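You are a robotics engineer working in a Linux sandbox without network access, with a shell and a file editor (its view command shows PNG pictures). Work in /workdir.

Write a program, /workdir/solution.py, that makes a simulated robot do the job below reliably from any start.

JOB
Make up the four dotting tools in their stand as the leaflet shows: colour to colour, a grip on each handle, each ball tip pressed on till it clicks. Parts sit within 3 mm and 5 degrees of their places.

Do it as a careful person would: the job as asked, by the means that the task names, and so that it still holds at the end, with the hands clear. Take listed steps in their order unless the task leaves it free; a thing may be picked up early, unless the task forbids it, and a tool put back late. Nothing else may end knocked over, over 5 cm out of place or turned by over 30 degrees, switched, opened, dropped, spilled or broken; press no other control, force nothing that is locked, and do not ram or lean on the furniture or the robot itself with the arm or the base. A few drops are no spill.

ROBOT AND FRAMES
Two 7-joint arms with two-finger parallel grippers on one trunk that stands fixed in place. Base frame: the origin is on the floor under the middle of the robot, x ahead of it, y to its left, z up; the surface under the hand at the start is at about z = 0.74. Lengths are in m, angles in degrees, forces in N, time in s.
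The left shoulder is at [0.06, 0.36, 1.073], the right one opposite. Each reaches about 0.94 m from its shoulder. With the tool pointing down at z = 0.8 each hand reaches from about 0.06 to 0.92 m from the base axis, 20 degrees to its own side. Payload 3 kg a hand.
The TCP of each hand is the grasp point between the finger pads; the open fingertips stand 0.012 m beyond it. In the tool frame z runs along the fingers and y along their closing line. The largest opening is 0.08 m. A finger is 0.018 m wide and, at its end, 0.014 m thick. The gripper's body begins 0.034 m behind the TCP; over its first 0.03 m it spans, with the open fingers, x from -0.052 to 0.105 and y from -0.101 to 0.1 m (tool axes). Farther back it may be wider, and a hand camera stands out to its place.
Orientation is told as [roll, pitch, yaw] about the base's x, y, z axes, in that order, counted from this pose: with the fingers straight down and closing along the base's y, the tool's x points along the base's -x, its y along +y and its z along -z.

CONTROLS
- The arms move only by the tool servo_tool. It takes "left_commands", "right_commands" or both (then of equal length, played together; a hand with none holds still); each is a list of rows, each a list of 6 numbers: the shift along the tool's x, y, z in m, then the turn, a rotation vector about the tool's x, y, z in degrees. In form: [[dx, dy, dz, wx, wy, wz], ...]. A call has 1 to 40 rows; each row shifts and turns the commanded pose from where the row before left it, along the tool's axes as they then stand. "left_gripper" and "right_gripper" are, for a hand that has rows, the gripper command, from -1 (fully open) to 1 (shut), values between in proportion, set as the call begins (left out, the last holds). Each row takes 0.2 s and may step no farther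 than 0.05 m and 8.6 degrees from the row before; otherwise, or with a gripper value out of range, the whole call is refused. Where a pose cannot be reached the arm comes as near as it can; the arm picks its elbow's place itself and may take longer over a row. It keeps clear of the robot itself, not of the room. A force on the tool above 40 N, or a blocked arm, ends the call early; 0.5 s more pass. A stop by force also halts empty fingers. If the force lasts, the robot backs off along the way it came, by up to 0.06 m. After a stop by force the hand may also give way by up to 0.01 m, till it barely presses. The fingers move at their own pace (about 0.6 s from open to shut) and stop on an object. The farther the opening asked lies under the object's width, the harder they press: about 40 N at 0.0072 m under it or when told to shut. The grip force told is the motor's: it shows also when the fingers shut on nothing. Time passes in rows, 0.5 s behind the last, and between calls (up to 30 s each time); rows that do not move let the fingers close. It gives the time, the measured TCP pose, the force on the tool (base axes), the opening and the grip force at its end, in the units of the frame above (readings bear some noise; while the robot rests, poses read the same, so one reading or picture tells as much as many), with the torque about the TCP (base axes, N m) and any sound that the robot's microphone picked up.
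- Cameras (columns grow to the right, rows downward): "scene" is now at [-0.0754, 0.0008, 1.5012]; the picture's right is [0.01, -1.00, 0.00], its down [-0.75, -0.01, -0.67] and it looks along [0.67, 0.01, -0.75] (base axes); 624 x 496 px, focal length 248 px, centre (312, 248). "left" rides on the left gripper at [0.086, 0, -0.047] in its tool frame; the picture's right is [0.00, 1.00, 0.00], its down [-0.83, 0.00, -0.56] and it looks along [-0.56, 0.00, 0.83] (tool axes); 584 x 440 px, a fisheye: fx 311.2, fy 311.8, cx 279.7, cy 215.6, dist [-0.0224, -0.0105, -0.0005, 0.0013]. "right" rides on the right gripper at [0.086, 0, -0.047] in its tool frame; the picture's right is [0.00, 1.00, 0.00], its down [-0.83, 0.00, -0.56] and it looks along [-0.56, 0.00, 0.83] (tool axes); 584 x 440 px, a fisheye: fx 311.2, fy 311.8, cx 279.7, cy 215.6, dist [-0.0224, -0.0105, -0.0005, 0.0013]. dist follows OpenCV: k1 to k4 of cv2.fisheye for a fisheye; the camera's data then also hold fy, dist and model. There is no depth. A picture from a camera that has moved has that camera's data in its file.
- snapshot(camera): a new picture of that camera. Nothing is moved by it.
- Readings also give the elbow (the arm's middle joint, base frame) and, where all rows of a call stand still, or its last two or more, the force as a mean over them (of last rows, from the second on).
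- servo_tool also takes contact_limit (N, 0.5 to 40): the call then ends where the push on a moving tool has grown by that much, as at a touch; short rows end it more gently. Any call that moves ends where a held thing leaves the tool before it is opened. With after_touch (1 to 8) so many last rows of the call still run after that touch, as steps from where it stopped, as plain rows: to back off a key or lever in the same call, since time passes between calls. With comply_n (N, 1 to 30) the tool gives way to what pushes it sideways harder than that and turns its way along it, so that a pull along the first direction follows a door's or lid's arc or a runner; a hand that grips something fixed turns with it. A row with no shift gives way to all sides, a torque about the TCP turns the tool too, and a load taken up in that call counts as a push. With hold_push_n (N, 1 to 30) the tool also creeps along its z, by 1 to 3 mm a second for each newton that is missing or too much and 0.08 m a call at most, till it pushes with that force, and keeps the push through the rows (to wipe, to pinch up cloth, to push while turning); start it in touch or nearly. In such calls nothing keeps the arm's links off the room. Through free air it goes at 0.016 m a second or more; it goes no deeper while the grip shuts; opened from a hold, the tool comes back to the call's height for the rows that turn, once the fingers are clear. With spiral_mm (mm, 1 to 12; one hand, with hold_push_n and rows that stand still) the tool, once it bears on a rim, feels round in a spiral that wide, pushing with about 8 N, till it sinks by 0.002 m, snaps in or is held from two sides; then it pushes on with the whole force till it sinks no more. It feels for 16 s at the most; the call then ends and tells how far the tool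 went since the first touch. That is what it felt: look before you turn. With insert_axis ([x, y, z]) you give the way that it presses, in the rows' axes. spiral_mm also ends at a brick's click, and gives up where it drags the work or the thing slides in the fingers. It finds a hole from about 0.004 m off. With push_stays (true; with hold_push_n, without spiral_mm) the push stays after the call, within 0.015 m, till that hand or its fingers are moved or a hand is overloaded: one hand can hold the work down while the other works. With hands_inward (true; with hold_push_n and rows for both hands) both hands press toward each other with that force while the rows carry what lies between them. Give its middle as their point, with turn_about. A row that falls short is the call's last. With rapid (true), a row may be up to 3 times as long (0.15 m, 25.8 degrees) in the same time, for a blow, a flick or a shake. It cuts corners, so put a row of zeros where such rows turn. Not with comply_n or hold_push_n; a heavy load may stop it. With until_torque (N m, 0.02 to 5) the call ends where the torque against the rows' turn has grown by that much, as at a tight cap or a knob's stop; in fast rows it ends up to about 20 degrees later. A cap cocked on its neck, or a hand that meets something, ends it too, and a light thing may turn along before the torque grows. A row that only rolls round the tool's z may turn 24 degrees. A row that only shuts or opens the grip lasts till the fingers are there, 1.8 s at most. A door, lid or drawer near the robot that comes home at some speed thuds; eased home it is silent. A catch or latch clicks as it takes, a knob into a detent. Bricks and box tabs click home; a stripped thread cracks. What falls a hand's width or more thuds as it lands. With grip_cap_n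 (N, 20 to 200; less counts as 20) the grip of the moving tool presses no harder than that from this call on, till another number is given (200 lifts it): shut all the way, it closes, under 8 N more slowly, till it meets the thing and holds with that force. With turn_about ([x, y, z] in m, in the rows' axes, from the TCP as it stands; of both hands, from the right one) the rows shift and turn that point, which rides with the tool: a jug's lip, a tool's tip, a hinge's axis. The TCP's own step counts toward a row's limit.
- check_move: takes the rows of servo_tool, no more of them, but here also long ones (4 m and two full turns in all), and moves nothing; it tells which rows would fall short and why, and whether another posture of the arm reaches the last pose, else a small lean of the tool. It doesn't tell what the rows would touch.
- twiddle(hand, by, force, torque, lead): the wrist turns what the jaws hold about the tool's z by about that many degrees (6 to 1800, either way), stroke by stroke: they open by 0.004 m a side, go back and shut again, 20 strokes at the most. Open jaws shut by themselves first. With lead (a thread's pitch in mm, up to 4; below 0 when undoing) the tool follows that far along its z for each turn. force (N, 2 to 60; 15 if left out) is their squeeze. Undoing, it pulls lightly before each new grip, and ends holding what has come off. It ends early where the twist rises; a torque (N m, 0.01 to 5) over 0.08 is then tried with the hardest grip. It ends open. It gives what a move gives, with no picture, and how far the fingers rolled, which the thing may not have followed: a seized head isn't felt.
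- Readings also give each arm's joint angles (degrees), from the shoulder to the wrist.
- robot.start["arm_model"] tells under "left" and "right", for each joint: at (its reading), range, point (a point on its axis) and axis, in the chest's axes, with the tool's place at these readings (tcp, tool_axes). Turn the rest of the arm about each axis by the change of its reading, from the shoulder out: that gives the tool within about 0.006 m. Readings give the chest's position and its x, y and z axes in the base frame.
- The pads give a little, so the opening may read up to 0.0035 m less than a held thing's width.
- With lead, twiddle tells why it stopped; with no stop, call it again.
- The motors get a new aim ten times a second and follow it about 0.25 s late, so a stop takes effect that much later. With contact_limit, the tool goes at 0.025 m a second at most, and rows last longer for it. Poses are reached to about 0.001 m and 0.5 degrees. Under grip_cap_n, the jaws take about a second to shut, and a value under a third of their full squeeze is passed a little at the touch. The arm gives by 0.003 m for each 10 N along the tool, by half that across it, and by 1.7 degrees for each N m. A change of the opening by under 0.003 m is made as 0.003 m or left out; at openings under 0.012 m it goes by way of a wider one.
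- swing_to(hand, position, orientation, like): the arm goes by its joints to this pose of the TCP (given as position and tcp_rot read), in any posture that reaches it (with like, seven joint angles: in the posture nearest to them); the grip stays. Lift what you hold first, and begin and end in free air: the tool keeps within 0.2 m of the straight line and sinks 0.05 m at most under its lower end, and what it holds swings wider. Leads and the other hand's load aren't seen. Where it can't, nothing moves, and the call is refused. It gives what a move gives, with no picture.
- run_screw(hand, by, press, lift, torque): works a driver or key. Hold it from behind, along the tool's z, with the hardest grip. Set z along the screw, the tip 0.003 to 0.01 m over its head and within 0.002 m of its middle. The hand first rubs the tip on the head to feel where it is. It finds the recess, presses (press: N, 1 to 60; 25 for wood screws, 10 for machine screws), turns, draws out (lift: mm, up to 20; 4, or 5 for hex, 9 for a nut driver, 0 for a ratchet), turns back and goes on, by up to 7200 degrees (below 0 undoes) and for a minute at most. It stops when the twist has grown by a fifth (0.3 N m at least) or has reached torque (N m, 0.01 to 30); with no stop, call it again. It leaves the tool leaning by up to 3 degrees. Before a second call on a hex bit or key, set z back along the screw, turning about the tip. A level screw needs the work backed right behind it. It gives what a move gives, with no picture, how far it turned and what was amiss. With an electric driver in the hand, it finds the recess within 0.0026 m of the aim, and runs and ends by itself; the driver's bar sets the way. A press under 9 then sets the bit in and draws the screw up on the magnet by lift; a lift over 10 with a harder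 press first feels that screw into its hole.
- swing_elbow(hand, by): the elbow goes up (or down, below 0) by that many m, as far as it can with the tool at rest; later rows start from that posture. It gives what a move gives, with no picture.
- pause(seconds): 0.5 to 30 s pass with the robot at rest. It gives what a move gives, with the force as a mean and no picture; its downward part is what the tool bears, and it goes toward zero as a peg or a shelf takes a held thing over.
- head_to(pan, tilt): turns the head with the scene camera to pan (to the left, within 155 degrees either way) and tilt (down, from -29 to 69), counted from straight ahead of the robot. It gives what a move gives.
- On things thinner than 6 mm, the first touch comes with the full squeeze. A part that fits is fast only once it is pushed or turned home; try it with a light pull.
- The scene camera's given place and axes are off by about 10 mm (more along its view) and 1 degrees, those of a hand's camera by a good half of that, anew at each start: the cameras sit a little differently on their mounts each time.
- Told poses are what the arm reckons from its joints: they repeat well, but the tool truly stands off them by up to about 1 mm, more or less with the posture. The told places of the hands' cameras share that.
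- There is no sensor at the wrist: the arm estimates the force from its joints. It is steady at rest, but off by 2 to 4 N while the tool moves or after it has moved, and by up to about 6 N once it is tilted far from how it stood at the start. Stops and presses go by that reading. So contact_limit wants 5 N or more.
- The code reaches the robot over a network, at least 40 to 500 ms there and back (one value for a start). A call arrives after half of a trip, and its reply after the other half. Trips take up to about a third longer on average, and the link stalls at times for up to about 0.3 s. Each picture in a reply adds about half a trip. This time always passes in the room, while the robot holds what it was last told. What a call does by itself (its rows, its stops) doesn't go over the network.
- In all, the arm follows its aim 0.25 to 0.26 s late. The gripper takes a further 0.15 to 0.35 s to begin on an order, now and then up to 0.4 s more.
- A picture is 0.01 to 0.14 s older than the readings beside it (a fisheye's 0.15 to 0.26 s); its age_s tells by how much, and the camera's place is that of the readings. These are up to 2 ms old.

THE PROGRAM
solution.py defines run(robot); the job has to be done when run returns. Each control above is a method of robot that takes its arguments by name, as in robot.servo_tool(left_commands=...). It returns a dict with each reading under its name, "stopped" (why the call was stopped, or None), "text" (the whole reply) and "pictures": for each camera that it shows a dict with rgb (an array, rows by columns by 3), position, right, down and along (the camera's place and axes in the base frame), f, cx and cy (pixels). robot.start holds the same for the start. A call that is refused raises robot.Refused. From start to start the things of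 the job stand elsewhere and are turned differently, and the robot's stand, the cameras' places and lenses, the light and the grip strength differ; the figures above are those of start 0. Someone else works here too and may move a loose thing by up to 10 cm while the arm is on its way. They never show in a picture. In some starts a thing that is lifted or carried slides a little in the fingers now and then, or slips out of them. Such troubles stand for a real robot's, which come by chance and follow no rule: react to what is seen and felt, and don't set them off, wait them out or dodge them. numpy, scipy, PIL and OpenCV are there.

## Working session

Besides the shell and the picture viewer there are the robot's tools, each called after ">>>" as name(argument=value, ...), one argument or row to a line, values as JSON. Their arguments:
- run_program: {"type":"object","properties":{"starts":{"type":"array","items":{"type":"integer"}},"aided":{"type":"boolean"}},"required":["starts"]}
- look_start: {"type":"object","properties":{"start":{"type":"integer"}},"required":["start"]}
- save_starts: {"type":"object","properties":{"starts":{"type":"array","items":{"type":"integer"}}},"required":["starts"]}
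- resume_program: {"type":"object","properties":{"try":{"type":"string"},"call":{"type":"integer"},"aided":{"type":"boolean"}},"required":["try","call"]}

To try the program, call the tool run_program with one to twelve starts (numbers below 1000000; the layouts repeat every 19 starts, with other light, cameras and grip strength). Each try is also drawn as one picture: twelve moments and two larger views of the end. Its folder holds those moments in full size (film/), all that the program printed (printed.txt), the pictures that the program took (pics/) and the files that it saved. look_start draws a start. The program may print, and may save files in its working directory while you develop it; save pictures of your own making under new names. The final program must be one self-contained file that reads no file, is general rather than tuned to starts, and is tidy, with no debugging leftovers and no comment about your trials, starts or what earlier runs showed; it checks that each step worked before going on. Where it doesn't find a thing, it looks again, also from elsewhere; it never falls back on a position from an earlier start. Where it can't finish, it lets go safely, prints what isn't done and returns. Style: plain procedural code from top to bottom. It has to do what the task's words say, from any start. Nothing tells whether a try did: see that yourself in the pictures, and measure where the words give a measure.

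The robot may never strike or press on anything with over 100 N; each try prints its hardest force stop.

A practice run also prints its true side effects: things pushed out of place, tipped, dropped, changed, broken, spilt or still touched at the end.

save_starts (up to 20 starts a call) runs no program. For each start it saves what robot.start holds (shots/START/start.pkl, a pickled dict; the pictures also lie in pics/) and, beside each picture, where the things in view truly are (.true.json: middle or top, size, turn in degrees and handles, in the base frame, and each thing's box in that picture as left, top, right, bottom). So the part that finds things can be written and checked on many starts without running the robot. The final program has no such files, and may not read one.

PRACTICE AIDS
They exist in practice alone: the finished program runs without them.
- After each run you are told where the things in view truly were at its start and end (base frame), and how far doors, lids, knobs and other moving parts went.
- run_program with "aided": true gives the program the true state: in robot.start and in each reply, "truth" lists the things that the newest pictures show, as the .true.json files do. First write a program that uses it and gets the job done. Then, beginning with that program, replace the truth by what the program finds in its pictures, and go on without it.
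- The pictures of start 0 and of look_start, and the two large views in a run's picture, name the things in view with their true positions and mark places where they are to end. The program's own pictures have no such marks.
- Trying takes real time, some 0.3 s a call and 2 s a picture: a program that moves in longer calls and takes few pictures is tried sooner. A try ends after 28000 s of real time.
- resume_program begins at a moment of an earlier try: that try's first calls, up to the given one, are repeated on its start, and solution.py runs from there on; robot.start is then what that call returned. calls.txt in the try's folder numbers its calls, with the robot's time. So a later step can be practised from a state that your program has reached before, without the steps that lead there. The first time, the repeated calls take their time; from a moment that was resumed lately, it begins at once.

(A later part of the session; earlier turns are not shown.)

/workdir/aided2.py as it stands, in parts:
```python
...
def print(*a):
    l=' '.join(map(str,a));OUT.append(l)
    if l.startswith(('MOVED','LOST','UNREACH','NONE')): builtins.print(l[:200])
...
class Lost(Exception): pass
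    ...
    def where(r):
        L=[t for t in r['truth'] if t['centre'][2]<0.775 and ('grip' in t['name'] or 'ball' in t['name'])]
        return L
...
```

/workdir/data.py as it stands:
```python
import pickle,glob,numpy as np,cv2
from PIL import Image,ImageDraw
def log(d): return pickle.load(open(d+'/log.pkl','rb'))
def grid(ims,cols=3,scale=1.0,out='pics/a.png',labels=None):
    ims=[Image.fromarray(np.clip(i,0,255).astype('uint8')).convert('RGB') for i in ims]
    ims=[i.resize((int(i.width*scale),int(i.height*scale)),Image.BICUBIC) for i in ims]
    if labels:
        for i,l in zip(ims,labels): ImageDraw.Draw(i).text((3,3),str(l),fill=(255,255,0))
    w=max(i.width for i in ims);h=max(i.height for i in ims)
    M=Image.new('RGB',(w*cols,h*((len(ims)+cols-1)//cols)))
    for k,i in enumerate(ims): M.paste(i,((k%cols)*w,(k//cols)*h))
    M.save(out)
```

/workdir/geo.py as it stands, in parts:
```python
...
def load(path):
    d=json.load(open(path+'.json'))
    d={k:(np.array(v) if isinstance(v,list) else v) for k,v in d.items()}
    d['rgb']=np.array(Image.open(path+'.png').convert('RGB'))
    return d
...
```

View /workdir/pics/a.png

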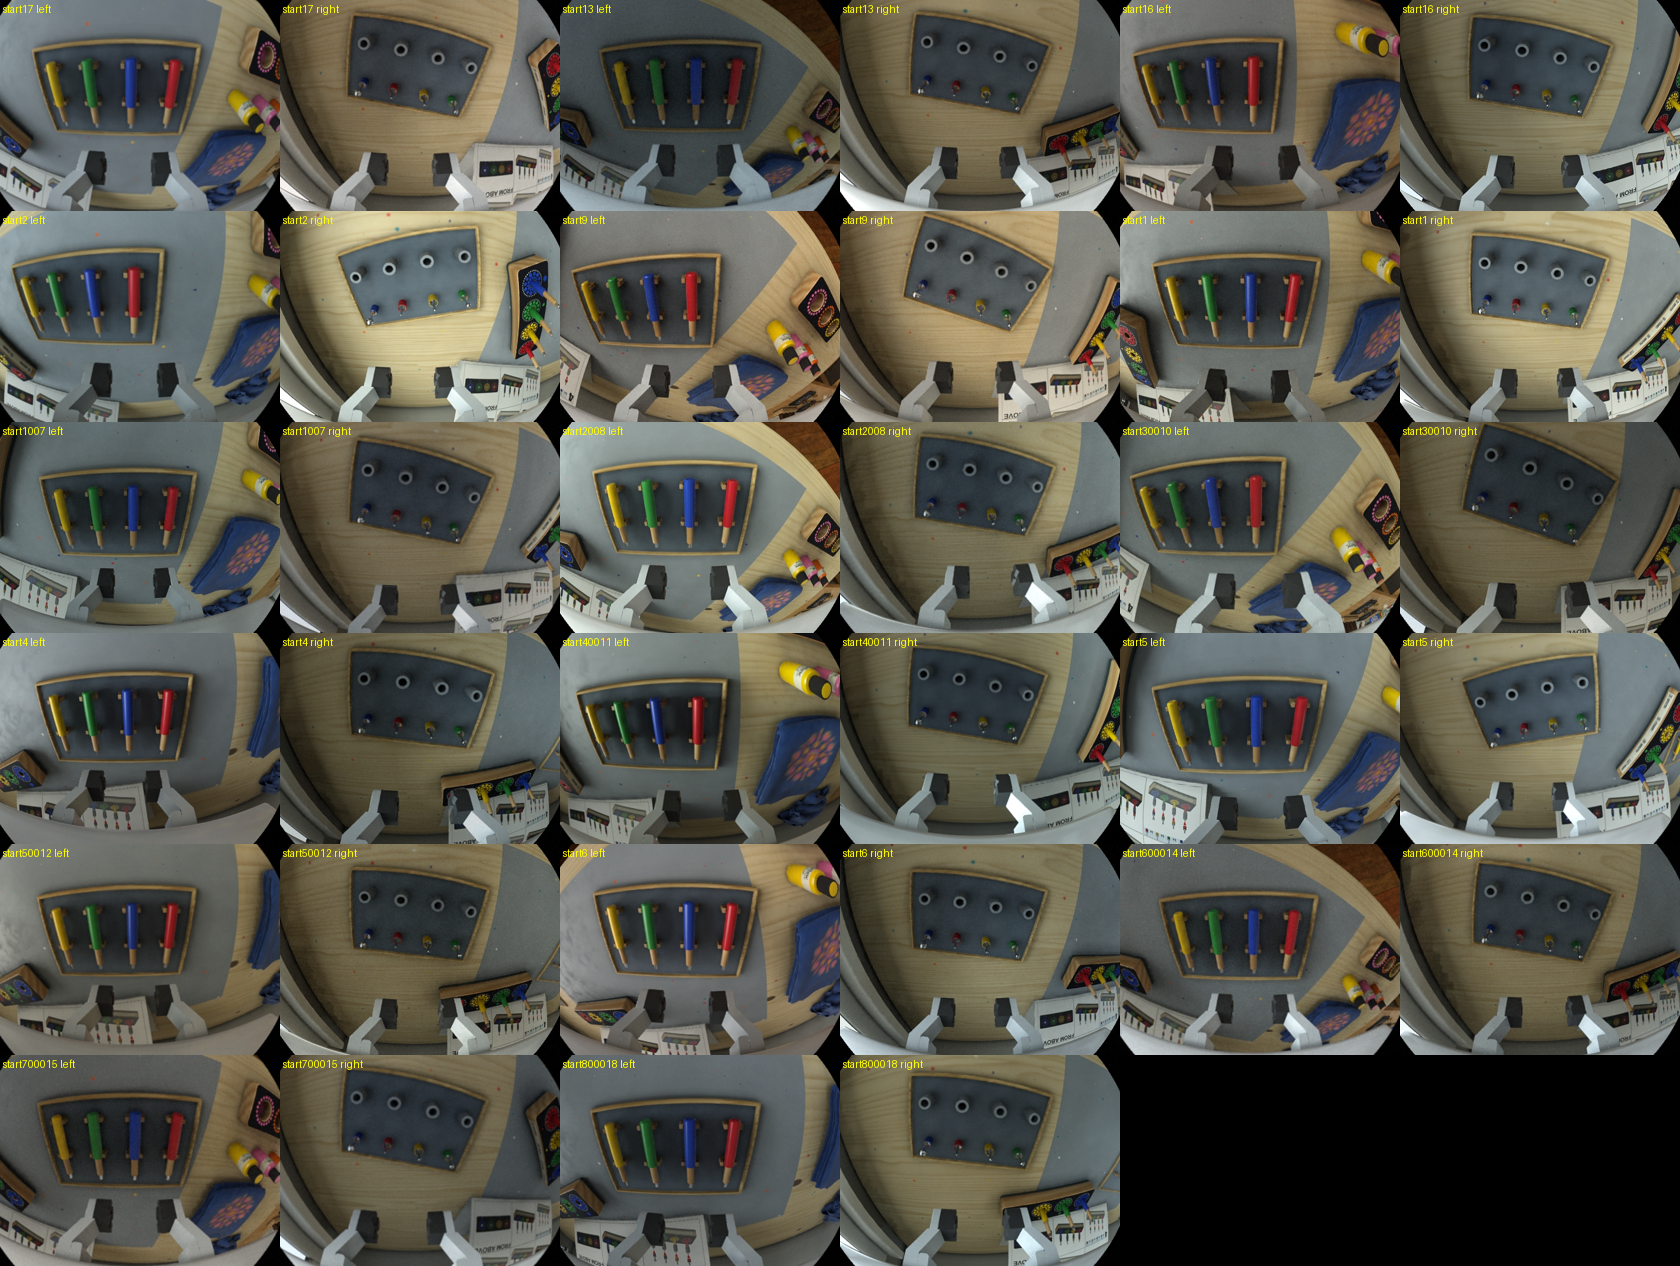

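```bash
cd /workdir && cat > src/a_head.py <<'E'
"""Makes up four dotting tools in their stand: handles first, then grips, then ball tips."""
import cv2
import numpy as np
from scipy.optimize import least_squares, minimize
from scipy.spatial.transform import Rotation

UP = np.array([0.0, 0.0, 1.0])
TABLE = 0.74
COLOURS = ["red", "yellow", "green", "blue"]
SIDE = {"left": 1, "right": -1}
OTHER = {"left": "right", "right": "left"}

# The stand: four holes in a row, each in a painted flower of dots (count, ring radius, first angle, dot radius).
STAND_TOP = 0.778
HOLE_PITCH = 0.06
FLOWER = [(12, 0.0115, 0, 0.0024), (12, 0.0185, 15, 0.0038)]

S = {}


def unit(v):
    return v / (np.linalg.norm(v, axis=-1, keepdims=True) + 1e-12)


def turn(rotation_vector):
    return cv2.Rodrigues(np.asarray(rotation_vector, float))[0]


def heading(degrees):
    return np.array([np.cos(np.radians(degrees)), np.sin(np.radians(degrees)), 0.0])


def bearing(v):
    return np.degrees(np.arctan2(v[1], v[0]))

E
cat > src/b_camera.py <<'E'

# ---------------------------------------------------------------- cameras

def make_view(picture, mount):
    """A hand camera's picture, with the camera's place corrected for how it really sits on its mount."""
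    u, _, v = np.linalg.svd(np.column_stack([picture["right"], picture["down"], picture["along"]]))
    view = dict(picture, told=(np.array(picture["position"], float), u @ v))
    view["rgb"] = cv2.GaussianBlur(picture["rgb"].astype(np.float32), (0, 0), 0.6)
    return remounted(view, mount)


def remounted(view, mount):
    position, frame = view["told"]
    return dict(view, position=position + frame @ mount[:3], frame=frame @ turn(mount[3:]))


def project(view, points):
    q = (points - view["position"]) @ view["frame"]
    r = np.hypot(q[..., 0], q[..., 1]) + 1e-12
    angle = np.minimum(np.arctan2(r, q[..., 2]), 1.5)
    k, square = view["dist"], angle * angle
    scale = angle * (1 + square * (k[0] + square * (k[1] + square * (k[2] + square * k[3])))) / r
    return np.stack([view["cx"] + view["f"] * scale * q[..., 0], view["cy"] + view["fy"] * scale * q[..., 1]], -1)


def in_picture(view, pixels, margin=3):
    height, width = view["rgb"].shape[:2]
    u, v = pixels[..., 0], pixels[..., 1]
    inside_lens = np.hypot(u - view["cx"], v - view["cy"]) < view["f"] - margin
    return (u > margin) & (u < width - 1 - margin) & (v > margin) & (v < height - 1 - margin) & inside_lens


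def sample(image, pixels):
    """The image's values at an array of pixel places of any shape."""
    flat = pixels.reshape(-1, 2).astype(np.float32)
    padded = np.pad(flat, ((0, -len(flat) % 1024), (0, 0))).reshape(-1, 1024, 2)
    values = cv2.remap(image, padded, None, cv2.INTER_LINEAR).reshape((-1,) + image.shape[2:])
    return values[:len(flat)].reshape(pixels.shape[:-1] + image.shape[2:])


def plane_grid(centre, half, cell):
    """Points of a level square round centre; the first index runs along x, the second along y."""
    steps = np.arange(-round(half / cell), round(half / cell) + 1) * cell
    return centre + np.stack(np.meshgrid(steps, steps, [0.0], indexing="ij"), -1)[:, :, 0]


def purity(rgb, colour):
    """How far the colour's own channels stand out above the others, as a share of the brightness."""
    r, g, b = rgb[..., 0], rgb[..., 1], rgb[..., 2]
    if colour == "red":
        lead = r - np.maximum(g, b)
    elif colour == "yellow":
        lead = np.minimum(r, g) - b
    elif colour == "green":
        lead = g - np.maximum(r, b)
    else:
        lead = b - np.maximum(r, g)
    return lead / (np.maximum(np.maximum(r, g), b) + 12)


def likeness(rgb, colour):
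    """From 0 to 1: how much these pixels look like that paint."""
    low, high = PURITY[colour]
    return np.clip((purity(rgb, colour) - low) / (high - low), 0, 1)

PURITY = {"red": (0.3, 0.55), "yellow": (0.35, 0.55), "green": (0.12, 0.3), "blue": (0.2, 0.4)}
E
cat > src/c_stand.py <<'E'

# ---------------------------------------------------------------- the stand
# Its pose is (x, y, z, yaw): the middle of the row of holes, and the direction from red to blue.

def on_stand(stand, points):
    return stand[:3] + points @ turn(UP * np.radians(stand[3])).T


def hole(stand, colour):
    return on_stand(stand, np.array([(COLOURS.index(colour) - 1.5) * HOLE_PITCH, 0, 0]))


def flower_dots():
    """Every painted dot: its place on the stand, its radius and the number of its colour."""
    dots = [(np.array([(i - 1.5) * HOLE_PITCH, 0, 0]) + ring * heading(first + k * 360 / count), size, i)
            for i in range(4) for count, ring, first, size in FLOWER for k in range(count)]
    return [np.array(column) for column in zip(*dots)]


def stand_guess(view, around, half):
    """The best match for the row of four flowers near a place."""
    cell = 0.002
    grid = plane_grid(np.r_[around[:2], STAND_TOP], half, cell)
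    top = sample(view["rgb"], project(view, grid))
    distance = np.linalg.norm(plane_grid(np.zeros(3), 0.032, cell), axis=-1)
    ring, rest = (distance > 0.009) & (distance < 0.022), (distance > 0.025) & (distance < 0.032)
    kernel = (ring / ring.sum() - rest / rest.sum()).astype(np.float32)
    maps = [cv2.filter2D(likeness(top, colour), -1, kernel) for colour in COLOURS]
    roots = [np.sqrt(np.maximum(cv2.dilate(m, np.ones((5, 5))), 0)) for m in maps]
    best = (-1, 0, 0)
    for yaw in range(0, 360, 3):
        total = 0
        for i, root in enumerate(roots):
            dx, dy = np.round(heading(yaw)[:2] * (i - 1.5) * HOLE_PITCH / cell)
            total = total + cv2.warpAffine(root, np.array([[1, 0, -dy], [0, 1, -dx]]), root.shape, flags=cv2.INTER_NEAREST)
        best = max(best, (total.max(), yaw, total.argmax()))
    stand = np.r_[grid.reshape(-1, 3)[best[2]], best[1]]
    pixels, seen = [], []
    for colour, strength in zip(COLOURS, maps):
        near = np.where(np.linalg.norm(grid - hole(stand, colour), axis=-1) < 0.014, strength, 0)
        weight = np.maximum(near - 0.8 * near.max(), 0)[..., None]
        if near.max() > 0.15:
            pixels.append(project(view, (grid * weight).sum((0, 1)) / weight.sum()))
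            seen.append([(COLOURS.index(colour) - 1.5) * HOLE_PITCH, 0, 0])
    if len(seen) < 2:
        return None
    return stand_through(view, stand, np.array(seen), np.array(pixels), 2.0)


def stand_through(view, stand, points, pixels, noise):
    """The stand's pose that puts these of its points on these pixels."""
    def misfit(x):
        return np.r_[(project(view, on_stand(x, points)) - pixels).ravel() / noise, (x[2] - STAND_TOP) / 0.01]
    return least_squares(misfit, stand, loss="cauchy", x_scale=[1e-3, 1e-3, 1e-3, 1]).x


def measure_dots(view, stand):
    """The dots that show near where this pose puts them: their places on the stand, and their pixels."""
    places, sizes, numbers = flower_dots()
    patch = plane_grid(np.zeros(3), 1.2, 0.15).reshape(-1, 3)
    spread = np.linalg.norm(patch, axis=1)
    window = np.clip((1.2 - spread) / 0.15, 0, 1)
    bright = view["rgb"].max(2)
    found = places.copy()
    for _ in range(10):
        values = sample(bright, project(view, on_stand(stand, found[:, None] + sizes[:, None, None] * patch)))
        weight = np.maximum(values - 0.55 * np.percentile(values, 90, axis=1, keepdims=True), 0) * window + 1e-6
        found = found + 1.5 * sizes[:, None] * (weight @ patch) / weight.sum(1, keepdims=True)
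    pixels = project(view, on_stand(stand, found))
    core, rim = values[:, spread < 0.6].mean(1), values[:, (spread > 1.05) & (spread < 1.25)].mean(1)
    paint = sample(view["rgb"], pixels)
    painted = np.choose(numbers, [likeness(paint, colour) for colour in COLOURS]) > 0.3
    good = in_picture(view, pixels, 8) & painted & (rim < 0.85 * core) & (np.linalg.norm(found - places, axis=1) < 0.003)
    return places[good], pixels[good]


def fit_stand(view, stand):
    """Refines a pose on the dots. Gives it with the dots that agree, or None if too few do."""
    for noise in (1.0, 0.5, 0.3):
        points, pixels = measure_dots(view, stand)
        if len(points) < 16:
            return None
        stand = stand_through(view, stand, points, pixels, noise)
    agree = np.linalg.norm(project(view, on_stand(stand, points)) - pixels, axis=1) < 1.5
    if agree.sum() < max(16, 0.6 * len(points)) or np.ptp(points[agree, 0]) < 0.06 or abs(stand[2] - STAND_TOP) > 0.02:
        return None
    return stand, points[agree], pixels[agree]


def find_stand(view, around, half):
    guess = stand_guess(view, around, half)
    return None if guess is None else fit_stand(view, guess)


def solve_mount(sightings, stand):
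    """How a camera sits on its hand, from several views of the stand. Gives the mount, the stand and the misfit."""
    def misfit(x):
        level = turn(np.r_[x[10:], 0])
        rows = [project(remounted(view, x[:6]), x[6:9] + (on_stand(x[6:10], points) - x[6:9]) @ level) - pixels
                for view, points, pixels in sightings]
        return np.r_[np.concatenate(rows).ravel() / 0.3, x[:3] / 0.005, x[3:6] / 0.015, (x[8] - STAND_TOP) / 0.0002, x[10:] / 0.001]
    fit = least_squares(misfit, np.r_[np.zeros(6), stand, 0, 0], loss="soft_l1", x_scale=[1e-3] * 9 + [0.3, 1e-3, 1e-3])
    return fit.x[:6], fit.x[6:10], 0.3 * np.median(np.abs(fit.fun))

E
cat > lib.py <<'E'
import glob
for f in sorted(glob.glob('/workdir/src/*.py')): exec(compile(open(f).read(),f,'exec'))
from data import *
import time
RUNS=sorted(glob.glob('/workdir/runs/00[789]*'))
def tru(e,name):
    L=[t for t in e['truth'] if t['name']==name]
    return L[0] if L else None
E
cat > t2.py <<'E'
from lib import *
np.set_printoptions(precision=2,suppress=True,linewidth=200)
M={}
for d in RUNS:
    L=log(d)
    for h in SIDE:
        sg=[];t0=time.time();o=[]
        for e in L[:6]:
            if e['hand']!=h: continue
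            v=make_view(e['pic'],np.zeros(6))
            r=find_stand(v,np.array([0.7,0,0]),0.35)
            if r is None: o.append(None);continue
            o.append(len(r[1]));sg.append((v,r[1],r[2]));st=r[0]
        m,st,res=solve_mount(sg,st)
        M[d,h]=m
        t=tru(L[1],'tool stand');off=turn(UP*np.radians(t['yaw'])).T@(st[:3]-t['centre'])
        print(d[-11:],h,o,m[:3]*1000,np.degrees(m[3:]),'res %.2f'%res,'off',off*1000,'yaw %.1f'%((st[3]-t['yaw']+180)%360-180),'%.1fs'%(time.time()-t0))
pickle.dump(M,open('mounts.pkl','wb'))
E
python3 t2.py
```

```text
007_start17 left [96, 96, 86] [82.07 70.95 52.82] [ -0.4  -50.58  73.97] res 0.20 off [-2.69  2.59 19.  ] yaw -89.6 0.9s
007_start17 right [96, 95, 96] [-14.69   0.67   3.65] [-0.1   6.71 -9.37] res 0.20 off [-0.36  9.25 19.01] yaw 11.6 0.6s
008_start13 left [90, 91, 96] [-51.05  14.25   5.62] [ -1.53  19.7  -29.51] res 0.35 off [ 30.01 -11.79  19.  ] yaw 35.3 0.7s
008_start13 right [96, 96, 96] [23.46  5.59 -2.16] [ -0.42 -10.33  15.41] res 0.13 off [-11.92   4.67  18.99] yaw -19.4 0.7s
008_start16 left [96, 92, 94] [-38.87  14.19   9.54] [ -0.02  16.27 -23.61] res 0.16 off [ -6.28 -13.04  19.  ] yaw 28.7 0.6s
008_start16 right [96, 95, 96] [10.36 -1.23  3.6 ] [-0.21 -4.98  7.51] res 0.23 off [ 1.36  5.04 18.92] yaw -8.8 0.6s
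/008_start2 left [96, 94, 82] [-3.54  2.26  6.3 ] [-0.52  1.36 -1.65] res 0.14 off [ 0.53  5.26 19.01] yaw 2.1 0.6s
/008_start2 right [96, 88, 96] [-73.63  28.87  21.79] [ -0.52  32.29 -46.82] res 0.14 off [-3.5   3.79 19.  ] yaw 56.7 0.7s
/008_start9 left [96, 95, 94] [2.52 0.32 1.71] [ 0.2  -0.03  0.53] res 0.15 off [-1.29  4.71 19.02] yaw -0.5 0.6s
/008_start9 right [95, 92, 96] [ 2.46 -0.35 -1.43] [-0.73 -0.75  1.25] res 0.14 off [ 0.55  4.38 19.01] yaw -1.6 0.5s
/009_start1 left [96, 90, 96] [-4.78 -1.81  4.49] [ 0.09  3.08 -4.98] res 0.16 off [ 0.11  6.03 19.03] yaw 5.0 0.6s
/009_start1 right [96, 95, 96] [36.36  1.61 -3.19] [  0.15 -13.36  20.99] res 0.17 off [10.39  0.55 18.97] yaw -25.4 0.6s
9_start1007 left [96, 94, 96] [ 14.47   0.62 -11.27] [-0.52 -4.72  7.8 ] res 0.14 off [ 0.24  5.92 19.  ] yaw -8.8 0.6s
9_start1007 right [93, 96, 94] [-3.41 -7.88 -1.2 ] [-0.04 -0.03 -0.21] res 0.12 off [-1.17  5.09 19.01] yaw 1.0 0.6s
9_start2008 left [89, 94, 96] [-14.71   8.42   1.59] [  0.28   7.75 -10.64] res 0.27 off [ 9.95 -3.59 19.09] yaw 12.4 0.6s
9_start2008 right [96, 95, 96] [-16.67  -1.74  -1.58] [-2.06  1.34  0.02] res 0.54 off [ 0.45  4.87 18.99] yaw 1.0 0.6s
_start30010 left [96, 89, 96] [-3.4   2.8   9.12] [-0.92  0.42  0.08] res 0.16 off [ 0.77  5.28 19.  ] yaw 0.3 0.5s
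_start30010 right [94, 95, 96] [ 0.4  -0.5  13.07] [ 0.4  -1.99  2.34] res 0.14 off [ 0.36  7.16 19.  ] yaw -3.1 0.6s
/009_start4 left [75, 91, 95] [ 5.16  5.84 -8.11] [-1.28  0.99 -1.01] res 0.12 off [ 1.16  3.23 19.  ] yaw 1.2 0.6s
/009_start4 right [94, 96, 86] [-5.87  1.5   8.28] [ 0.68 -0.11  0.32] res 0.11 off [ 0.66  5.41 18.98] yaw -1.3 0.5s
_start40011 left [96, 92, 93] [-4.74 -4.06 -0.94] [-0.31 -0.35  0.01] res 0.13 off [-0.58  4.6  19.  ] yaw 0.5 0.5s
_start40011 right [96, 94, 96] [ 2.33  6.02 -6.77] [-0.62 -0.04  0.33] res 0.11 off [ 0.43  4.75 18.99] yaw -0.9 0.6s
/009_start5 left [96, 89, 96] [-4.35 -0.77  9.34] [0.93 0.25 0.82] res 0.22 off [ 0.58  5.31 18.99] yaw 0.1 0.6s
/009_start5 right [96, 96, 95] [  3.74  -3.   -13.37] [-0.41 -0.9   3.13] res 0.34 off [ 0.27  5.25 18.91] yaw -2.7 0.6s
_start50012 left [72, 82, 90] [38.56 14.87 -3.63] [  0.03 -14.84  23.6 ] res 0.19 off [-24.3   43.76  18.99] yaw -27.9 0.6s
_start50012 right [96, 96, 93] [-3.59 -2.55 -6.01] [ 0.51  0.29 -0.11] res 0.11 off [ 0.01  4.41 19.  ] yaw -0.3 0.6s
/009_start6 left [87, 96, 96] [22.1   5.95  2.16] [-0.27 -6.85  9.04] res 0.14 off [ 0.73  6.74 18.96] yaw -12.7 0.6s
/009_start6 right [96, 96, 96] [  3.16  -6.67 -10.6 ] [-0.6  -1.59  4.06] res 0.27 off [-1.03  5.76 18.99] yaw -5.0 0.6s
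start600014 left [88, 89, 94] [-33.34   0.5   -6.99] [ -0.57  12.09 -18.13] res 0.18 off [16.83 -6.66 18.94] yaw 20.6 0.6s
start600014 right [96, 95, 96] [-6.49 -2.76 -5.6 ] [-0.27 -0.08  0.12] res 0.26 off [ 0.52  5.33 19.  ] yaw -0.4 0.5s
start700015 left [96, 96, 89] [-0.49  7.66 -1.56] [ 0.45  0.32 -0.44] res 0.21 off [ 0.85  8.2  19.  ] yaw 0.5 0.5s
start700015 right [96, 95, 96] [ 6.14 -2.11  5.1 ] [-0.56  0.96  0.56] res 0.22 off [ 0.57  8.41 19.01] yaw 0.2 0.5s
start800018 left [81, 87, 95] [61.42 15.82 20.3 ] [ -0.2  -23.62  32.9 ] res 0.22 off [-28.39  67.99  18.99] yaw -41.0 0.7s
start800018 right [95, 96, 89] [-29.57   3.24   2.61] [  0.05   9.76 -13.14] res 0.14 off [-2.62  5.96 19.01] yaw 16.1 0.6s
```

```bash
cd /workdir && sed -i 's/np.r_\[np.zeros(6), stand, 0, 0\], loss="soft_l1", /np.r_[np.zeros(6), stand, 0, 0], /' src/c_stand.py && cat > t2.py <<'E'
from lib import *
np.set_printoptions(precision=2,suppress=True,linewidth=200)
def solve_dev(sightings, stand, yaw):
    n=len(sightings)
    def misfit(x):
        level = turn(np.r_[x[10:12], 0]);ex=x[12:].reshape(n,6)
        rows = [project(remounted(view, x[:6]+ex[i]), x[6:9] + (on_stand(x[6:10], points) - x[6:9]) @ level) - pixels
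                for i,(view, points, pixels) in enumerate(sightings)]
        return np.r_[np.concatenate(rows).ravel() / 0.3, x[:3] / 0.005, x[3:6] / 0.015, (x[8] - STAND_TOP) / 0.0002, x[10:12] / 0.001,((x[9]-yaw+180)%360-180)/0.3,(ex/[3e-4,3e-4,3e-4,1e-3,1e-3,1e-3]).ravel()]
    fit = least_squares(misfit, np.r_[np.zeros(6), stand, 0, 0,np.zeros(6*n)], x_scale=[1e-3] * 9 + [0.3, 1e-3, 1e-3]+[1e-3]*(6*n))
    return fit.x[:6], fit.x[6:10], 0.3 * np.median(np.abs(fit.fun)),fit.x[12:].reshape(n,6)
M={}
for d in RUNS:
    L=log(d)
    for h in SIDE:
        sg=[];t0=time.time();o=[]
        for e in L[:30]:
            if e['hand']!=h or not (e['tag']=='calib' or e['tag'].startswith(('near','hand2'))): continue
            v=make_view(e['pic'],np.zeros(6))
            r=find_stand(v,np.array([0.7,0,0]),0.35)
            if r is None: o.append(None);continue
            o.append(len(r[1]));sg.append((v,r[1],r[2]));st=r[0]
        t=tru(L[1],'tool stand')
        m,st,res,ex=solve_dev(sg,st,t['yaw'])
        M[d,h]=m
        off=turn(UP*np.radians(t['yaw'])).T@(st[:3]-t['centre'])
        print(d[-6:],h[0],o,m[:3]*1000,np.degrees(m[3:]),'res %.2f'%res,'off',off[:2]*1000,'yaw %.1f'%((st[3]-t['yaw']+180)%360-180),np.abs(ex[:,:3]).max().round(4),np.degrees(np.abs(ex[:,3:]).max()).round(2))
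pickle.dump(M,open('mounts.pkl','wb'))
E
python3 t2.py
```

```text
tart17 l [96, 96, 86] [4.65 1.24 5.22] [-0.27 -0.35 -0.21] res 0.11 off [-1.01  5.56] yaw 0.0 0.0004 0.19
tart17 r [96, 95, 96, 46, 27, 49, 82] [3.17 0.44 2.59] [ 0.2   0.04 -0.07] res 0.11 off [-0.09  5.46] yaw 0.2 0.0007 0.19
tart13 l [90, 91, 96] [-1.2   3.51 -4.15] [-0.59 -0.22 -0.15] res 0.11 off [-0.98  5.31] yaw 0.0 0.0009 0.24
tart13 r [96, 96, 96, None, 91, 71, 87] [-4.52  2.24 -3.5 ] [-0.41  0.38 -0.42] res 0.10 off [-0.05  5.07] yaw -0.2 0.0023 0.14
tart16 l [96, 92, 94] [-1.07  5.82  3.55] [-0.04  0.16  0.16] res 0.10 off [-0.    5.21] yaw 0.0 0.0003 0.13
tart16 r [96, 95, 96, 53, 32, 88, 74] [-2.34 -0.95  2.97] [ 0.01 -0.17  0.18] res 0.10 off [0.48 5.15] yaw 0.0 0.0004 0.15
start2 l [96, 94, 82] [-0.08  1.67  6.22] [-0.66  0.01  0.04] res 0.11 off [0.85 5.21] yaw 0.0 0.0002 0.09
start2 r [96, 88, 96, 88, 43, 86, 49] [ 1.27 -4.83 -0.6 ] [-1.05 -0.01  0.09] res 0.10 off [1.7  6.38] yaw -0.2 0.0006 0.07
start9 l [96, 95, 94] [ 2.32 -0.54  1.58] [-0.03  0.11  0.05] res 0.09 off [-1.09  4.61] yaw 0.0 0.0003 0.11
start9 r [95, 92, 96, 43, 28, 60, 50] [-0.13  0.21 -1.45] [-0.56  0.21  0.07] res 0.11 off [0.62 3.88] yaw -0.1 0.0005 0.14
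start1 l [96, 90, 96] [ 2.9  -3.03  4.27] [-0.24  0.22 -0.78] res 0.11 off [0.43 6.27] yaw -0.1 0.0003 0.12
start1 r [96, 95, 96, None, 88, 71, 88] [-3.56 -5.83 -7.28] [0.03 0.64 0.06] res 0.11 off [0.21 7.04] yaw -0.3 0.0006 0.13
rt1007 l [96, 94, 96] [  0.41   0.58 -11.92] [-0.22  0.2   0.51] res 0.09 off [-0.94  5.84] yaw 0.0 0.0002 0.09
rt1007 r [93, 96, 94, 72, 80, 70, 87] [-2.24 -8.07 -1.12] [-0.1  -0.43  0.36] res 0.11 off [-1.01  5.18] yaw 0.3 0.0004 0.07
rt2008 l [89, 94, 96] [2.77 6.6  1.5 ] [-0.02  0.73 -0.24] res 0.11 off [0.01 4.33] yaw -0.0 0.0004 0.24
rt2008 r [96, 95, 96, 32, 92, 66, 88] [-11.3    4.52  -2.99] [-0.42 -0.21  0.39] res 0.11 off [0.45 4.43] yaw -0.2 0.001 0.46
t30010 l [96, 89, 96] [-2.73  2.46  8.81] [-1.01  0.17  0.32] res 0.10 off [1.11 5.28] yaw 0.0 0.0003 0.15
t30010 r [94, 95, 96, 39, 21, 66, 62] [-3.96  0.29 12.96] [ 0.6  -0.22 -0.21] res 0.11 off [0.77 6.21] yaw -0.0 0.0003 0.12
start4 l [75, 91, 95] [ 6.54  6.61 -8.27] [-1.09  0.41 -0.03] res 0.10 off [-0.14  4.54] yaw 0.0 0.0001 0.05
start4 r [94, 96, 86, 68, 79, 63, 86] [-7.43  1.26  8.37] [ 0.61  0.52 -0.63] res 0.10 off [0.33 5.26] yaw -0.1 0.0003 0.07
t40011 l [96, 92, 93] [-3.77 -4.51 -1.18] [-0.41 -0.66  0.41] res 0.10 off [-0.26  4.75] yaw 0.1 0.0004 0.09
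t40011 r [96, 94, 96, 43, 39, 73, 73] [ 1.01  5.84 -6.61] [-0.63  0.54 -0.63] res 0.10 off [0.31 4.82] yaw 0.2 0.0003 0.04
start5 l [96, 89, 96] [-3.32 -3.81  8.87] [-0.06 -0.13  0.79] res 0.11 off [0.34 4.9 ] yaw 0.1 0.0008 0.22
start5 r [96, 96, 95, 46, 51, 58, 48] [  2.08  -3.24 -13.94] [-0.59 -0.24  0.07] res 0.12 off [0.69 5.42] yaw 0.2 0.001 0.12
t50012 l [72, 82, 90] [-0.39  5.97 -9.09] [0.03 0.48 0.29] res 0.11 off [-0.06  4.44] yaw -0.0 0.0005 0.16
t50012 r [96, 96, 93, 69, 87, 63, 86] [-2.95 -2.99 -6.  ] [ 0.38  0.1  -0.3 ] res 0.10 off [-0.21  4.25] yaw -0.2 0.0003 0.1
start6 l [87, 96, 96] [3.91 3.61 0.44] [-0.31  0.35 -1.31] res 0.10 off [-0.53  6.96] yaw -0.1 0.0001 0.11
start6 r [96, 96, 96, 89, 88, 84, 86] [ -1.12  -4.94 -10.41] [-0.01 -0.   -0.32] res 0.10 off [-1.62  5.84] yaw -0.3 0.0006 0.12
600014 l [88, 89, 94] [ -0.4   -2.63 -10.58] [-0.04  0.65 -0.86] res 0.12 off [0.25 5.46] yaw -0.1 0.0006 0.06
600014 r [96, 95, 96, 39, 92, 70, 86] [-7.5  -1.92 -5.69] [-0.05  0.18  0.18] res 0.11 off [0.75 5.11] yaw -0.3 0.0008 0.1
700015 l [96, 96, 89] [-0.46  6.09 -1.51] [0.02 0.22 0.05] res 0.11 off [0.72 8.22] yaw -0.0 0.0003 0.19
700015 r [96, 95, 96, 38, 23, 45, 82] [ 7.78 -1.39  4.97] [-0.31  0.35  0.27] res 0.12 off [0.1 7.7] yaw 0.4 0.0008 0.17
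800018 l [81, 87, 95] [ 5.13 -2.53  5.1 ] [ 0.13 -0.12 -0.72] res 0.11 off [-0.7   6.02] yaw -0.0 0.0005 0.14
800018 r [95, 96, 89, 67, 84, 64, 86] [-4.07 -0.9  -0.16] [-0.01  0.05 -0.07] res 0.10 off [-1.14  5.77] yaw -0.1 0.001 0.11
```

```bash
cd /workdir && cat >> lib.py <<'E'
MOUNT=pickle.load(open('/workdir/mounts.pkl','rb'))
def vw(d,e): return make_view(e['pic'],MOUNT[d,e['hand']])
def side(v,p,ax,s0,s1,w=0.014,res=0.0001,raw=None):
    n=unit(np.cross(ax,p+ax*(s0+s1)/2-v['position']))
    P=p+np.arange(s1,s0,-res)[:,None,None]*ax+np.arange(-w,w,res)[None,:,None]*n
    uv=project(v,P).astype('float32')
    im=cv2.remap(v['rgb'] if raw is None else raw,uv[...,0],uv[...,1],cv2.INTER_CUBIC).astype('float32')
    return 255*(np.clip(im,0,255)/255)**0.7
def axes_(a): return Rotation.from_euler('xyz',a,degrees=True).as_matrix()@np.diag([-1.,1,-1])
E
cat > t3.py <<'E'
from lib import *
d='/workdir/runs/008_start2';L=log(d)
ims=[]
def crop(e,c,w=70,h=100,s=4):
    u,v=np.round(c).astype(int);im=np.pad(e['pic']['rgb'],((200,200),(200,200),(0,0)))[v+200-h:v+200+h,u+200-w:u+200+w]
    return cv2.resize(255*(im/255.)**0.7,None,fx=s,fy=s,interpolation=cv2.INTER_CUBIC)
for tag in ['hand2 red tool','taken red tool','near red tool','lift grey','lift blue ball','lift red ball','lift green ball','lift yellow ball','done red ball','done blue ball']:
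    e=[e for e in L if e['tag'].startswith(tag)][0]
    c=(280,345) if not tag.startswith('done') else (280,270)
    ims.append(crop(e,c,60,100,3))
grid(ims,5)
E
python3 t3.py
```

```text
(no output)
```

View /workdir/pics/a.png

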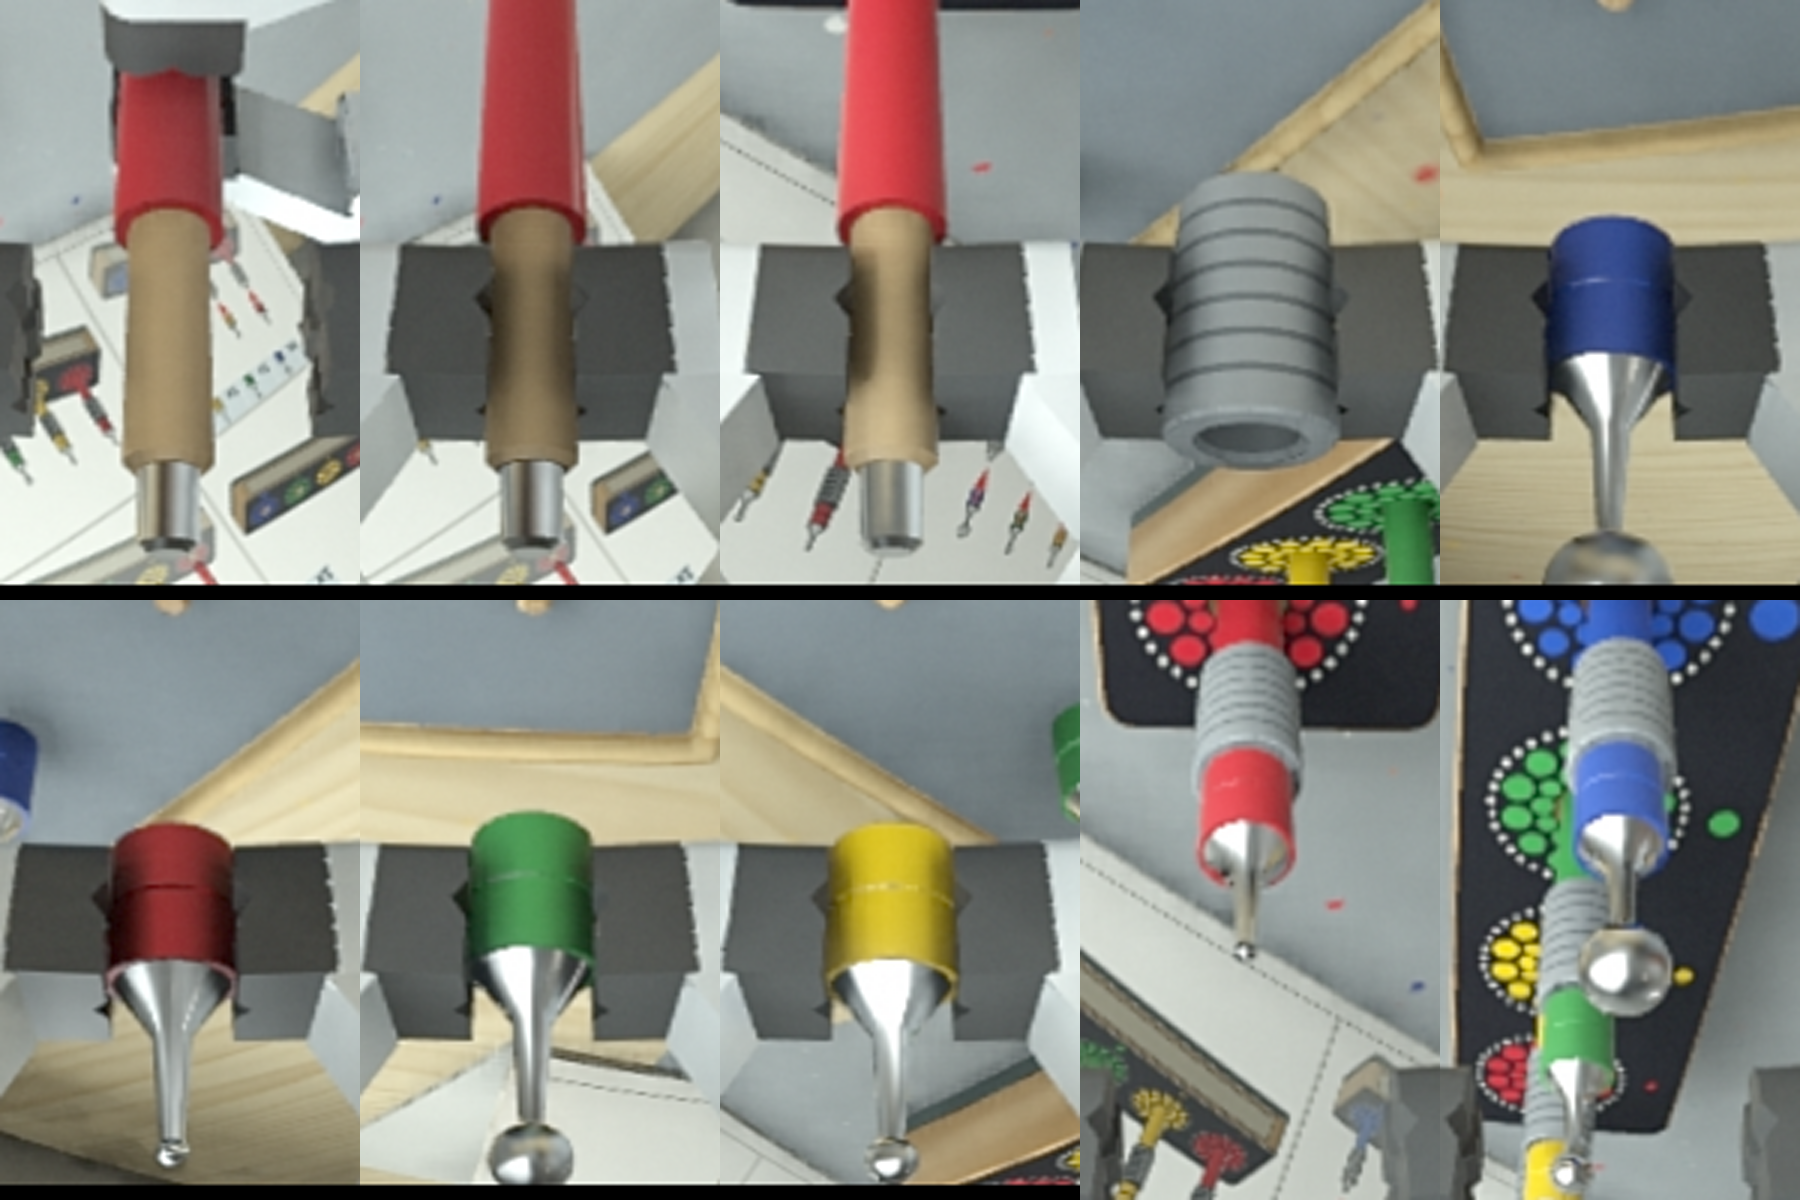

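```bash
cd /workdir && cat > src/d_outline.py <<'E'

# ---------------------------------------------------------------- the parts' shapes, and fitting them to pictures
# A part is a dict: kind, colour, base (the middle of its lower end) and axis (toward its upper end).

def profile(part):
    """The part's turned outline: rows of height, radius and whether the stretch up to the next row is painted."""
    if part["kind"] == "handle":
        rows = HANDLE
    elif part["kind"] == "grip":
        rows = GRIP
    else:
        radius = BALL_RADIUS[part["colour"]]
        rows = TIP + [(TIP_STEM + radius * (1 + np.sin(a)), radius * np.cos(a), 0) for a in np.radians(np.arange(-45, 91, 22.5))]
    return np.array(rows, float) * [0.001, 0.001, 1]


def length(part):
    return profile(part)[-1, 0]


def along(part, height):
    return part["base"] + height * part["axis"]


def across(axis, toward):
    """A frame whose z is the axis and whose x points as nearly as it can the given way."""
    x = unit(toward - axis * (toward @ axis))
    return np.column_stack([x, np.cross(axis, x), axis])


def outline(part, view):
    """Points on the part's edges as this view shows them, with the edges' directions and whether paint ends there."""
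    shape = profile(part)
    frame = across(part["axis"], view["position"] - part["base"] + 1e-6)
    eye = (view["position"] - part["base"]) @ frame
    steps = np.diff(shape[:, :2], axis=0)
    normals = unit(np.column_stack([steps[:, 0], -steps[:, 1]]))
    points, tangents, painted = [], [], []

    def facing(i, angle):
        return normals[i, 0] * (eye[0] * np.cos(angle) - shape[i, 1]) + normals[i, 1] * (eye[2] - shape[i, 0]) > 0

    for i, (height, radius, paint) in enumerate(shape[:-1]):
        if i > 0:
            angle = np.linspace(-np.pi, np.pi, max(8, int(radius / 0.0002)), endpoint=False)
            below, above = facing(i - 1, angle), facing(i, angle)
            angle = angle[(below != above) | (below & above & (shape[i - 1, 2] != paint))]
            points.append(np.column_stack([radius * np.cos(angle), radius * np.sin(angle), np.full(len(angle), height)]))
            tangents.append(np.column_stack([-np.sin(angle), np.cos(angle), np.zeros(len(angle))]))
            painted.append(np.full(len(angle), 1 in (paint, shape[i - 1, 2])))
        count = int(np.linalg.norm(steps[i]) / 0.0016)
        if count and normals[i, 0] > 0.1:
            cosine = (radius - normals[i, 1] * (eye[2] - height) / normals[i, 0]) / max(eye[0], 1e-6)
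            for angle in np.arccos(cosine) * np.array([-1, 1]) if abs(cosine) < 1 else []:
                lift = np.array([[0, 0, 1], [np.cos(angle), np.sin(angle), 0]])
                points.append((shape[i, :2] + (np.arange(count)[:, None] + 0.5) / count * steps[i]) @ lift)
                tangents.append(np.tile(unit(steps[i] @ lift), (count, 1)))
                painted.append(np.full(count, paint == 1))
    points, tangents, painted = (np.concatenate(column) for column in (points, tangents, painted))
    ray = points[:, None] + unit(eye - points)[:, None] * np.geomspace(0.0004, 0.08, 30)[:, None]
    inside = np.hypot(ray[..., 0], ray[..., 1]) < np.interp(ray[..., 2], shape[:, 0], shape[:, 1], 0, 0) - 0.0001
    points, tangents = part["base"] + points @ frame.T, tangents @ frame.T
    shown = ~inside.any(1) & ~hidden(view, points) & in_picture(view, project(view, points))
    if part.get("sunk"):
        shown &= (points - part["base"]) @ part["axis"] > part["sunk"]
    return points[shown], tangents[shown], painted[shown]


def hidden(view, points):
    """Which points lie behind a finger."""
    blocked = np.zeros(len(points), bool)
    for position, frame, opening in view["hands"]:
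        start, way = (view["position"] - position) @ frame, (points - view["position"]) @ frame + 1e-9
        inner = opening / 2 - 0.001
        for side in (-1, 1):
            for low, high in (((-0.01, inner, -0.009), (0.01, inner + 0.016, 0.013)), ((-0.012, inner + 0.005, -0.04), (0.012, inner + 0.03, -0.005))):
                cuts = np.sort([(np.multiply(corner, (1, side, 1)) - start) / way for corner in (low, high)], axis=0)
                enter, leave = cuts[0].max(1), cuts[1].min(1)
                blocked |= (enter < leave) & (enter < 1) & (leave > 0)
    return blocked


def edges_near(part, view, reach):
    """For each point of the outline, the likeliest edge within reach pixels: points, normals, pixels and strengths."""
    points, tangents, painted = outline(part, view)
    pixels = project(view, points)
    run = unit(project(view, points + 1e-4 * tangents) - pixels)
    normals = run[:, ::-1] * [1, -1]
    offsets = np.arange(-reach - 3, reach + 3.01, 0.5)
    line = pixels[:, None] + normals[:, None] * offsets[:, None]
    values = sum(sample(view["rgb"], line + run[:, None] * k) for k in (-1, 0, 1)) / 3
    contrast = np.linalg.norm(values[:, 7:-3] - values[:, 3:-7], axis=2) / (15 + np.linalg.norm(values, axis=2).mean(1, keepdims=True))
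    if part["colour"]:
        paint = likeness(values, part["colour"])
        contrast = contrast * np.where(painted[:, None], 0.15 + np.abs(paint[:, 10:] - paint[:, :-10]), 1)
    offsets = offsets[5:-5]
    peak = (contrast[:, 1:-1] >= contrast[:, :-2]) & (contrast[:, 1:-1] >= contrast[:, 2:])
    best = 1 + np.argmax(peak * np.sqrt(contrast[:, 1:-1]) * np.exp(-(offsets[1:-1] / reach) ** 2), axis=1)
    rows = np.arange(len(points))
    before, top, after = (contrast[rows, best + k] for k in (-1, 0, 1))
    shift = offsets[best] + np.clip(0.25 * (after - before) / (2 * top - before - after + 1e-6), -0.25, 0.25)
    strength = peak[rows, best - 1] * top ** 2 / (top ** 2 + 0.08 ** 2)
    return points, normals, pixels + normals * shift[:, None], strength, shift


def fit_part(views, guess, sideways, spread, pivot=0.0, starts=((0, 0, 0, 0, 0),)):
    """Moves a guessed part till its outline lies on the pictures' edges.

    spread tells how far off the guess may be: sideways, across that, along the axis (m, at the height pivot),
    and in its lean sideways and across that (radians). The result's "match" is the share of its outline that shows.
    """
    frame, spread = across(guess["axis"], sideways), np.array(spread, float)

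    def posed(x):
        shift = x * spread
        axis = unit(frame @ np.r_[shift[3:], 1])
        return dict(guess, base=along(guess, pivot) + frame @ shift[:3] - pivot * axis, axis=axis)

    fits = []
    for start in starts:
        x = np.array(start, float)
        for reach in (7, 5, 4, 3, 2, 2):
            part, slopes, gaps, strengths = posed(x), [], [], []
            for view in views:
                points, normals, _, strength, shift = edges_near(part, view, reach)
                arm = points - along(part, pivot)
                moves = [np.tile(frame[:, k], (len(points), 1)) for k in range(3)] + [np.cross(frame[:, 1], arm), np.cross(arm, frame[:, 0])]
                slopes.append(np.column_stack([((project(view, points + 1e-5 * m) - project(view, points)) * normals).sum(1) / 1e-5 for m in moves]))
                gaps.append(shift)
                strengths.append(strength)
            slopes, gaps, strengths = np.concatenate(slopes) * spread, np.concatenate(gaps), np.concatenate(strengths)
            step = np.zeros(5)
            for scale in (reach, reach / 2, reach / 4):
                weight = strengths / (1 + ((gaps - slopes @ step) / scale) ** 2) ** 2 / EDGE_NOISE ** 2
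                step = np.linalg.solve(slopes.T @ (weight[:, None] * slopes) + np.eye(5), slopes.T @ (weight * gaps) - x)
            x = x + step
        match = (strengths * np.exp(-(gaps - slopes @ step) ** 2)).sum() / max(len(gaps), 20)
        fits.append(dict(posed(x), match=match, stray=np.linalg.norm(x)))
    return max(fits, key=lambda fit: fit["match"] - 0.003 * fit["stray"] ** 2)

EDGE_NOISE = 1.5
HANDLE = [(0, 0, 1), (0, 5.7, 1), (0.8, 6.5, 1), (61.5, 6.5, 1), (62, 6.0, 1), (62, 4.8, 0), (91.2, 4.8, 0), (92, 4.0, 0), (92, 3.2, 2), (100.3, 2.8, 2), (101, 2.0, 2), (101, 0, 2)]
GRIP = [(0, 0, 2), (0, 5.6, 0), (0, 8.4, 0), (0.6, 9, 0), (28.4, 9, 0), (29, 8.4, 0), (29, 5.6, 2), (29, 0, 2)]
TIP = [(0, 0, 2), (0, 3.5, 1), (0, 6.6, 1), (0.4, 7, 1), (15.6, 7, 1), (16, 6.6, 1), (16, 6.2, 0), (23, 2.0, 0), (33.9, 1.3, 0)]
TIP_STEM = 34
BALL_RADIUS = {"red": 1.5, "yellow": 2.5, "green": 4, "blue": 6}
E
cat >> lib.py <<'E'
def vw(d,e):
    v=make_view(e['pic'],MOUNT[d,e['hand']])
    v['hands']=[(np.array(p),axes_(a),w) for p,a,w in e['pose'].values()]
    return v
def draw(v,parts,s=3,pad=25,box=None):
    P=[project(v,outline(p,v)[0]) for p in parts];A=np.concatenate(P)
    if box is None:
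        lo=np.maximum(A.min(0)-pad,0).astype(int);hi=(A.max(0)+pad).astype(int)
    else: lo,hi=np.array(box[:2]),np.array(box[2:])
    im=v['rgb'][lo[1]:hi[1],lo[0]:hi[0]];im=255*(im/max(120,np.percentile(im,99))).clip(0,1)**0.7
    im=cv2.resize(im,None,fx=s,fy=s,interpolation=cv2.INTER_CUBIC).clip(0,255).astype('uint8')
    for p,c in zip(P,[(255,0,255),(0,255,255),(255,255,0)]*9):
        for q in p: cv2.circle(im,tuple(np.round(((q-lo+.5)*s-.5)*16).astype(int)),14,c,-1,cv2.LINE_AA,4)
    return im
def truepart(t):
    n=t['name'];kind='handle' if 'handle' in n else 'grip' if 'grip' in n else 'tip'
    p=dict(kind=kind,colour=None if kind=='grip' else n.split()[0])
    p['axis']=UP*np.cos(np.radians(t['tilt']))+heading(t['yaw']-90)*np.sin(np.radians(t['tilt']))
    p['base']=np.array(t['centre'])-p['axis']*length(p)/2
    return p
def nearest(e,name,p=None):
    if p is None: p=np.array(e['pose'][e['hand']][0])
    L=[t for t in e['truth'] if t['name']==name]
    return min(L,key=lambda t:np.linalg.norm(np.array(t['centre'])-p)) if L else None
np.set_printoptions(precision=2,suppress=True,linewidth=200)
E
cat > t3.py <<'E'
from lib import *
d='/workdir/runs/008_start2';L=log(d)
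ims=[]
for tag,k in [('look red tool',1),('hand2 red tool',0),('near red tool',0),('done red tool',0),('look grey',1),('lift grey',0),('look blue ball',1),('lift blue ball',0),('lift red ball',0),('lift green ball',0)]:
    e=[e for e in L if e['tag'].startswith(tag)][k];v=vw(d,e)
    g=truepart(nearest(e,e['tag'].split(' ',1)[1]))
    if tag.startswith('done'): g['sunk']=0.03
    t0=time.time();f=fit_part([v],g,v['frame'][:,0],[0.001,0.001,0.001,0.015,0.015],length(g)/2)
    print(tag,(along(f,length(g)/2)-along(g,length(g)/2))*1000,np.degrees(f['axis']-g['axis']),round(f['match'],2),round(time.time()-t0,3))
    ims.append(draw(v,[f],3,15))
grid(ims,5)
E
python3 t3.py
```

```text
look red tool [-0.86  0.07  0.25] [-0.   -0.02 -0.27] 0.76 0.014
hand2 red tool [ 0.83 -0.66  0.38] [0.18 0.05 0.07] 0.64 0.012
near red tool [-0.04 -0.73 -0.26] [ 0.13  0.01 -0.  ] 0.67 0.013
done red tool [-0.25 -0.61 -0.49] [-0.23 -0.   -0.  ] 0.6 0.012
look grey [-0.39 -0.74 -0.76] [ 0.01  0.02 -0.  ] 0.47 0.009
lift grey [-0.63 -0.31  0.59] [ 0.56 -0.13  0.01] 0.58 0.009
look blue ball [-0.49 -0.97 -0.42] [ 0.24  0.08 -0.  ] 0.62 0.013
lift blue ball [-0.18 -0.56 -0.08] [ 0.13 -0.22 -0.  ] 0.54 0.013
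lift red ball [-0.15 -0.12  0.44] [ 0.11 -0.02 -0.  ] 0.51 0.011
lift green ball [ 0.24 -0.28  0.53] [ 0.05 -0.11 -0.  ] 0.54 0.012
```

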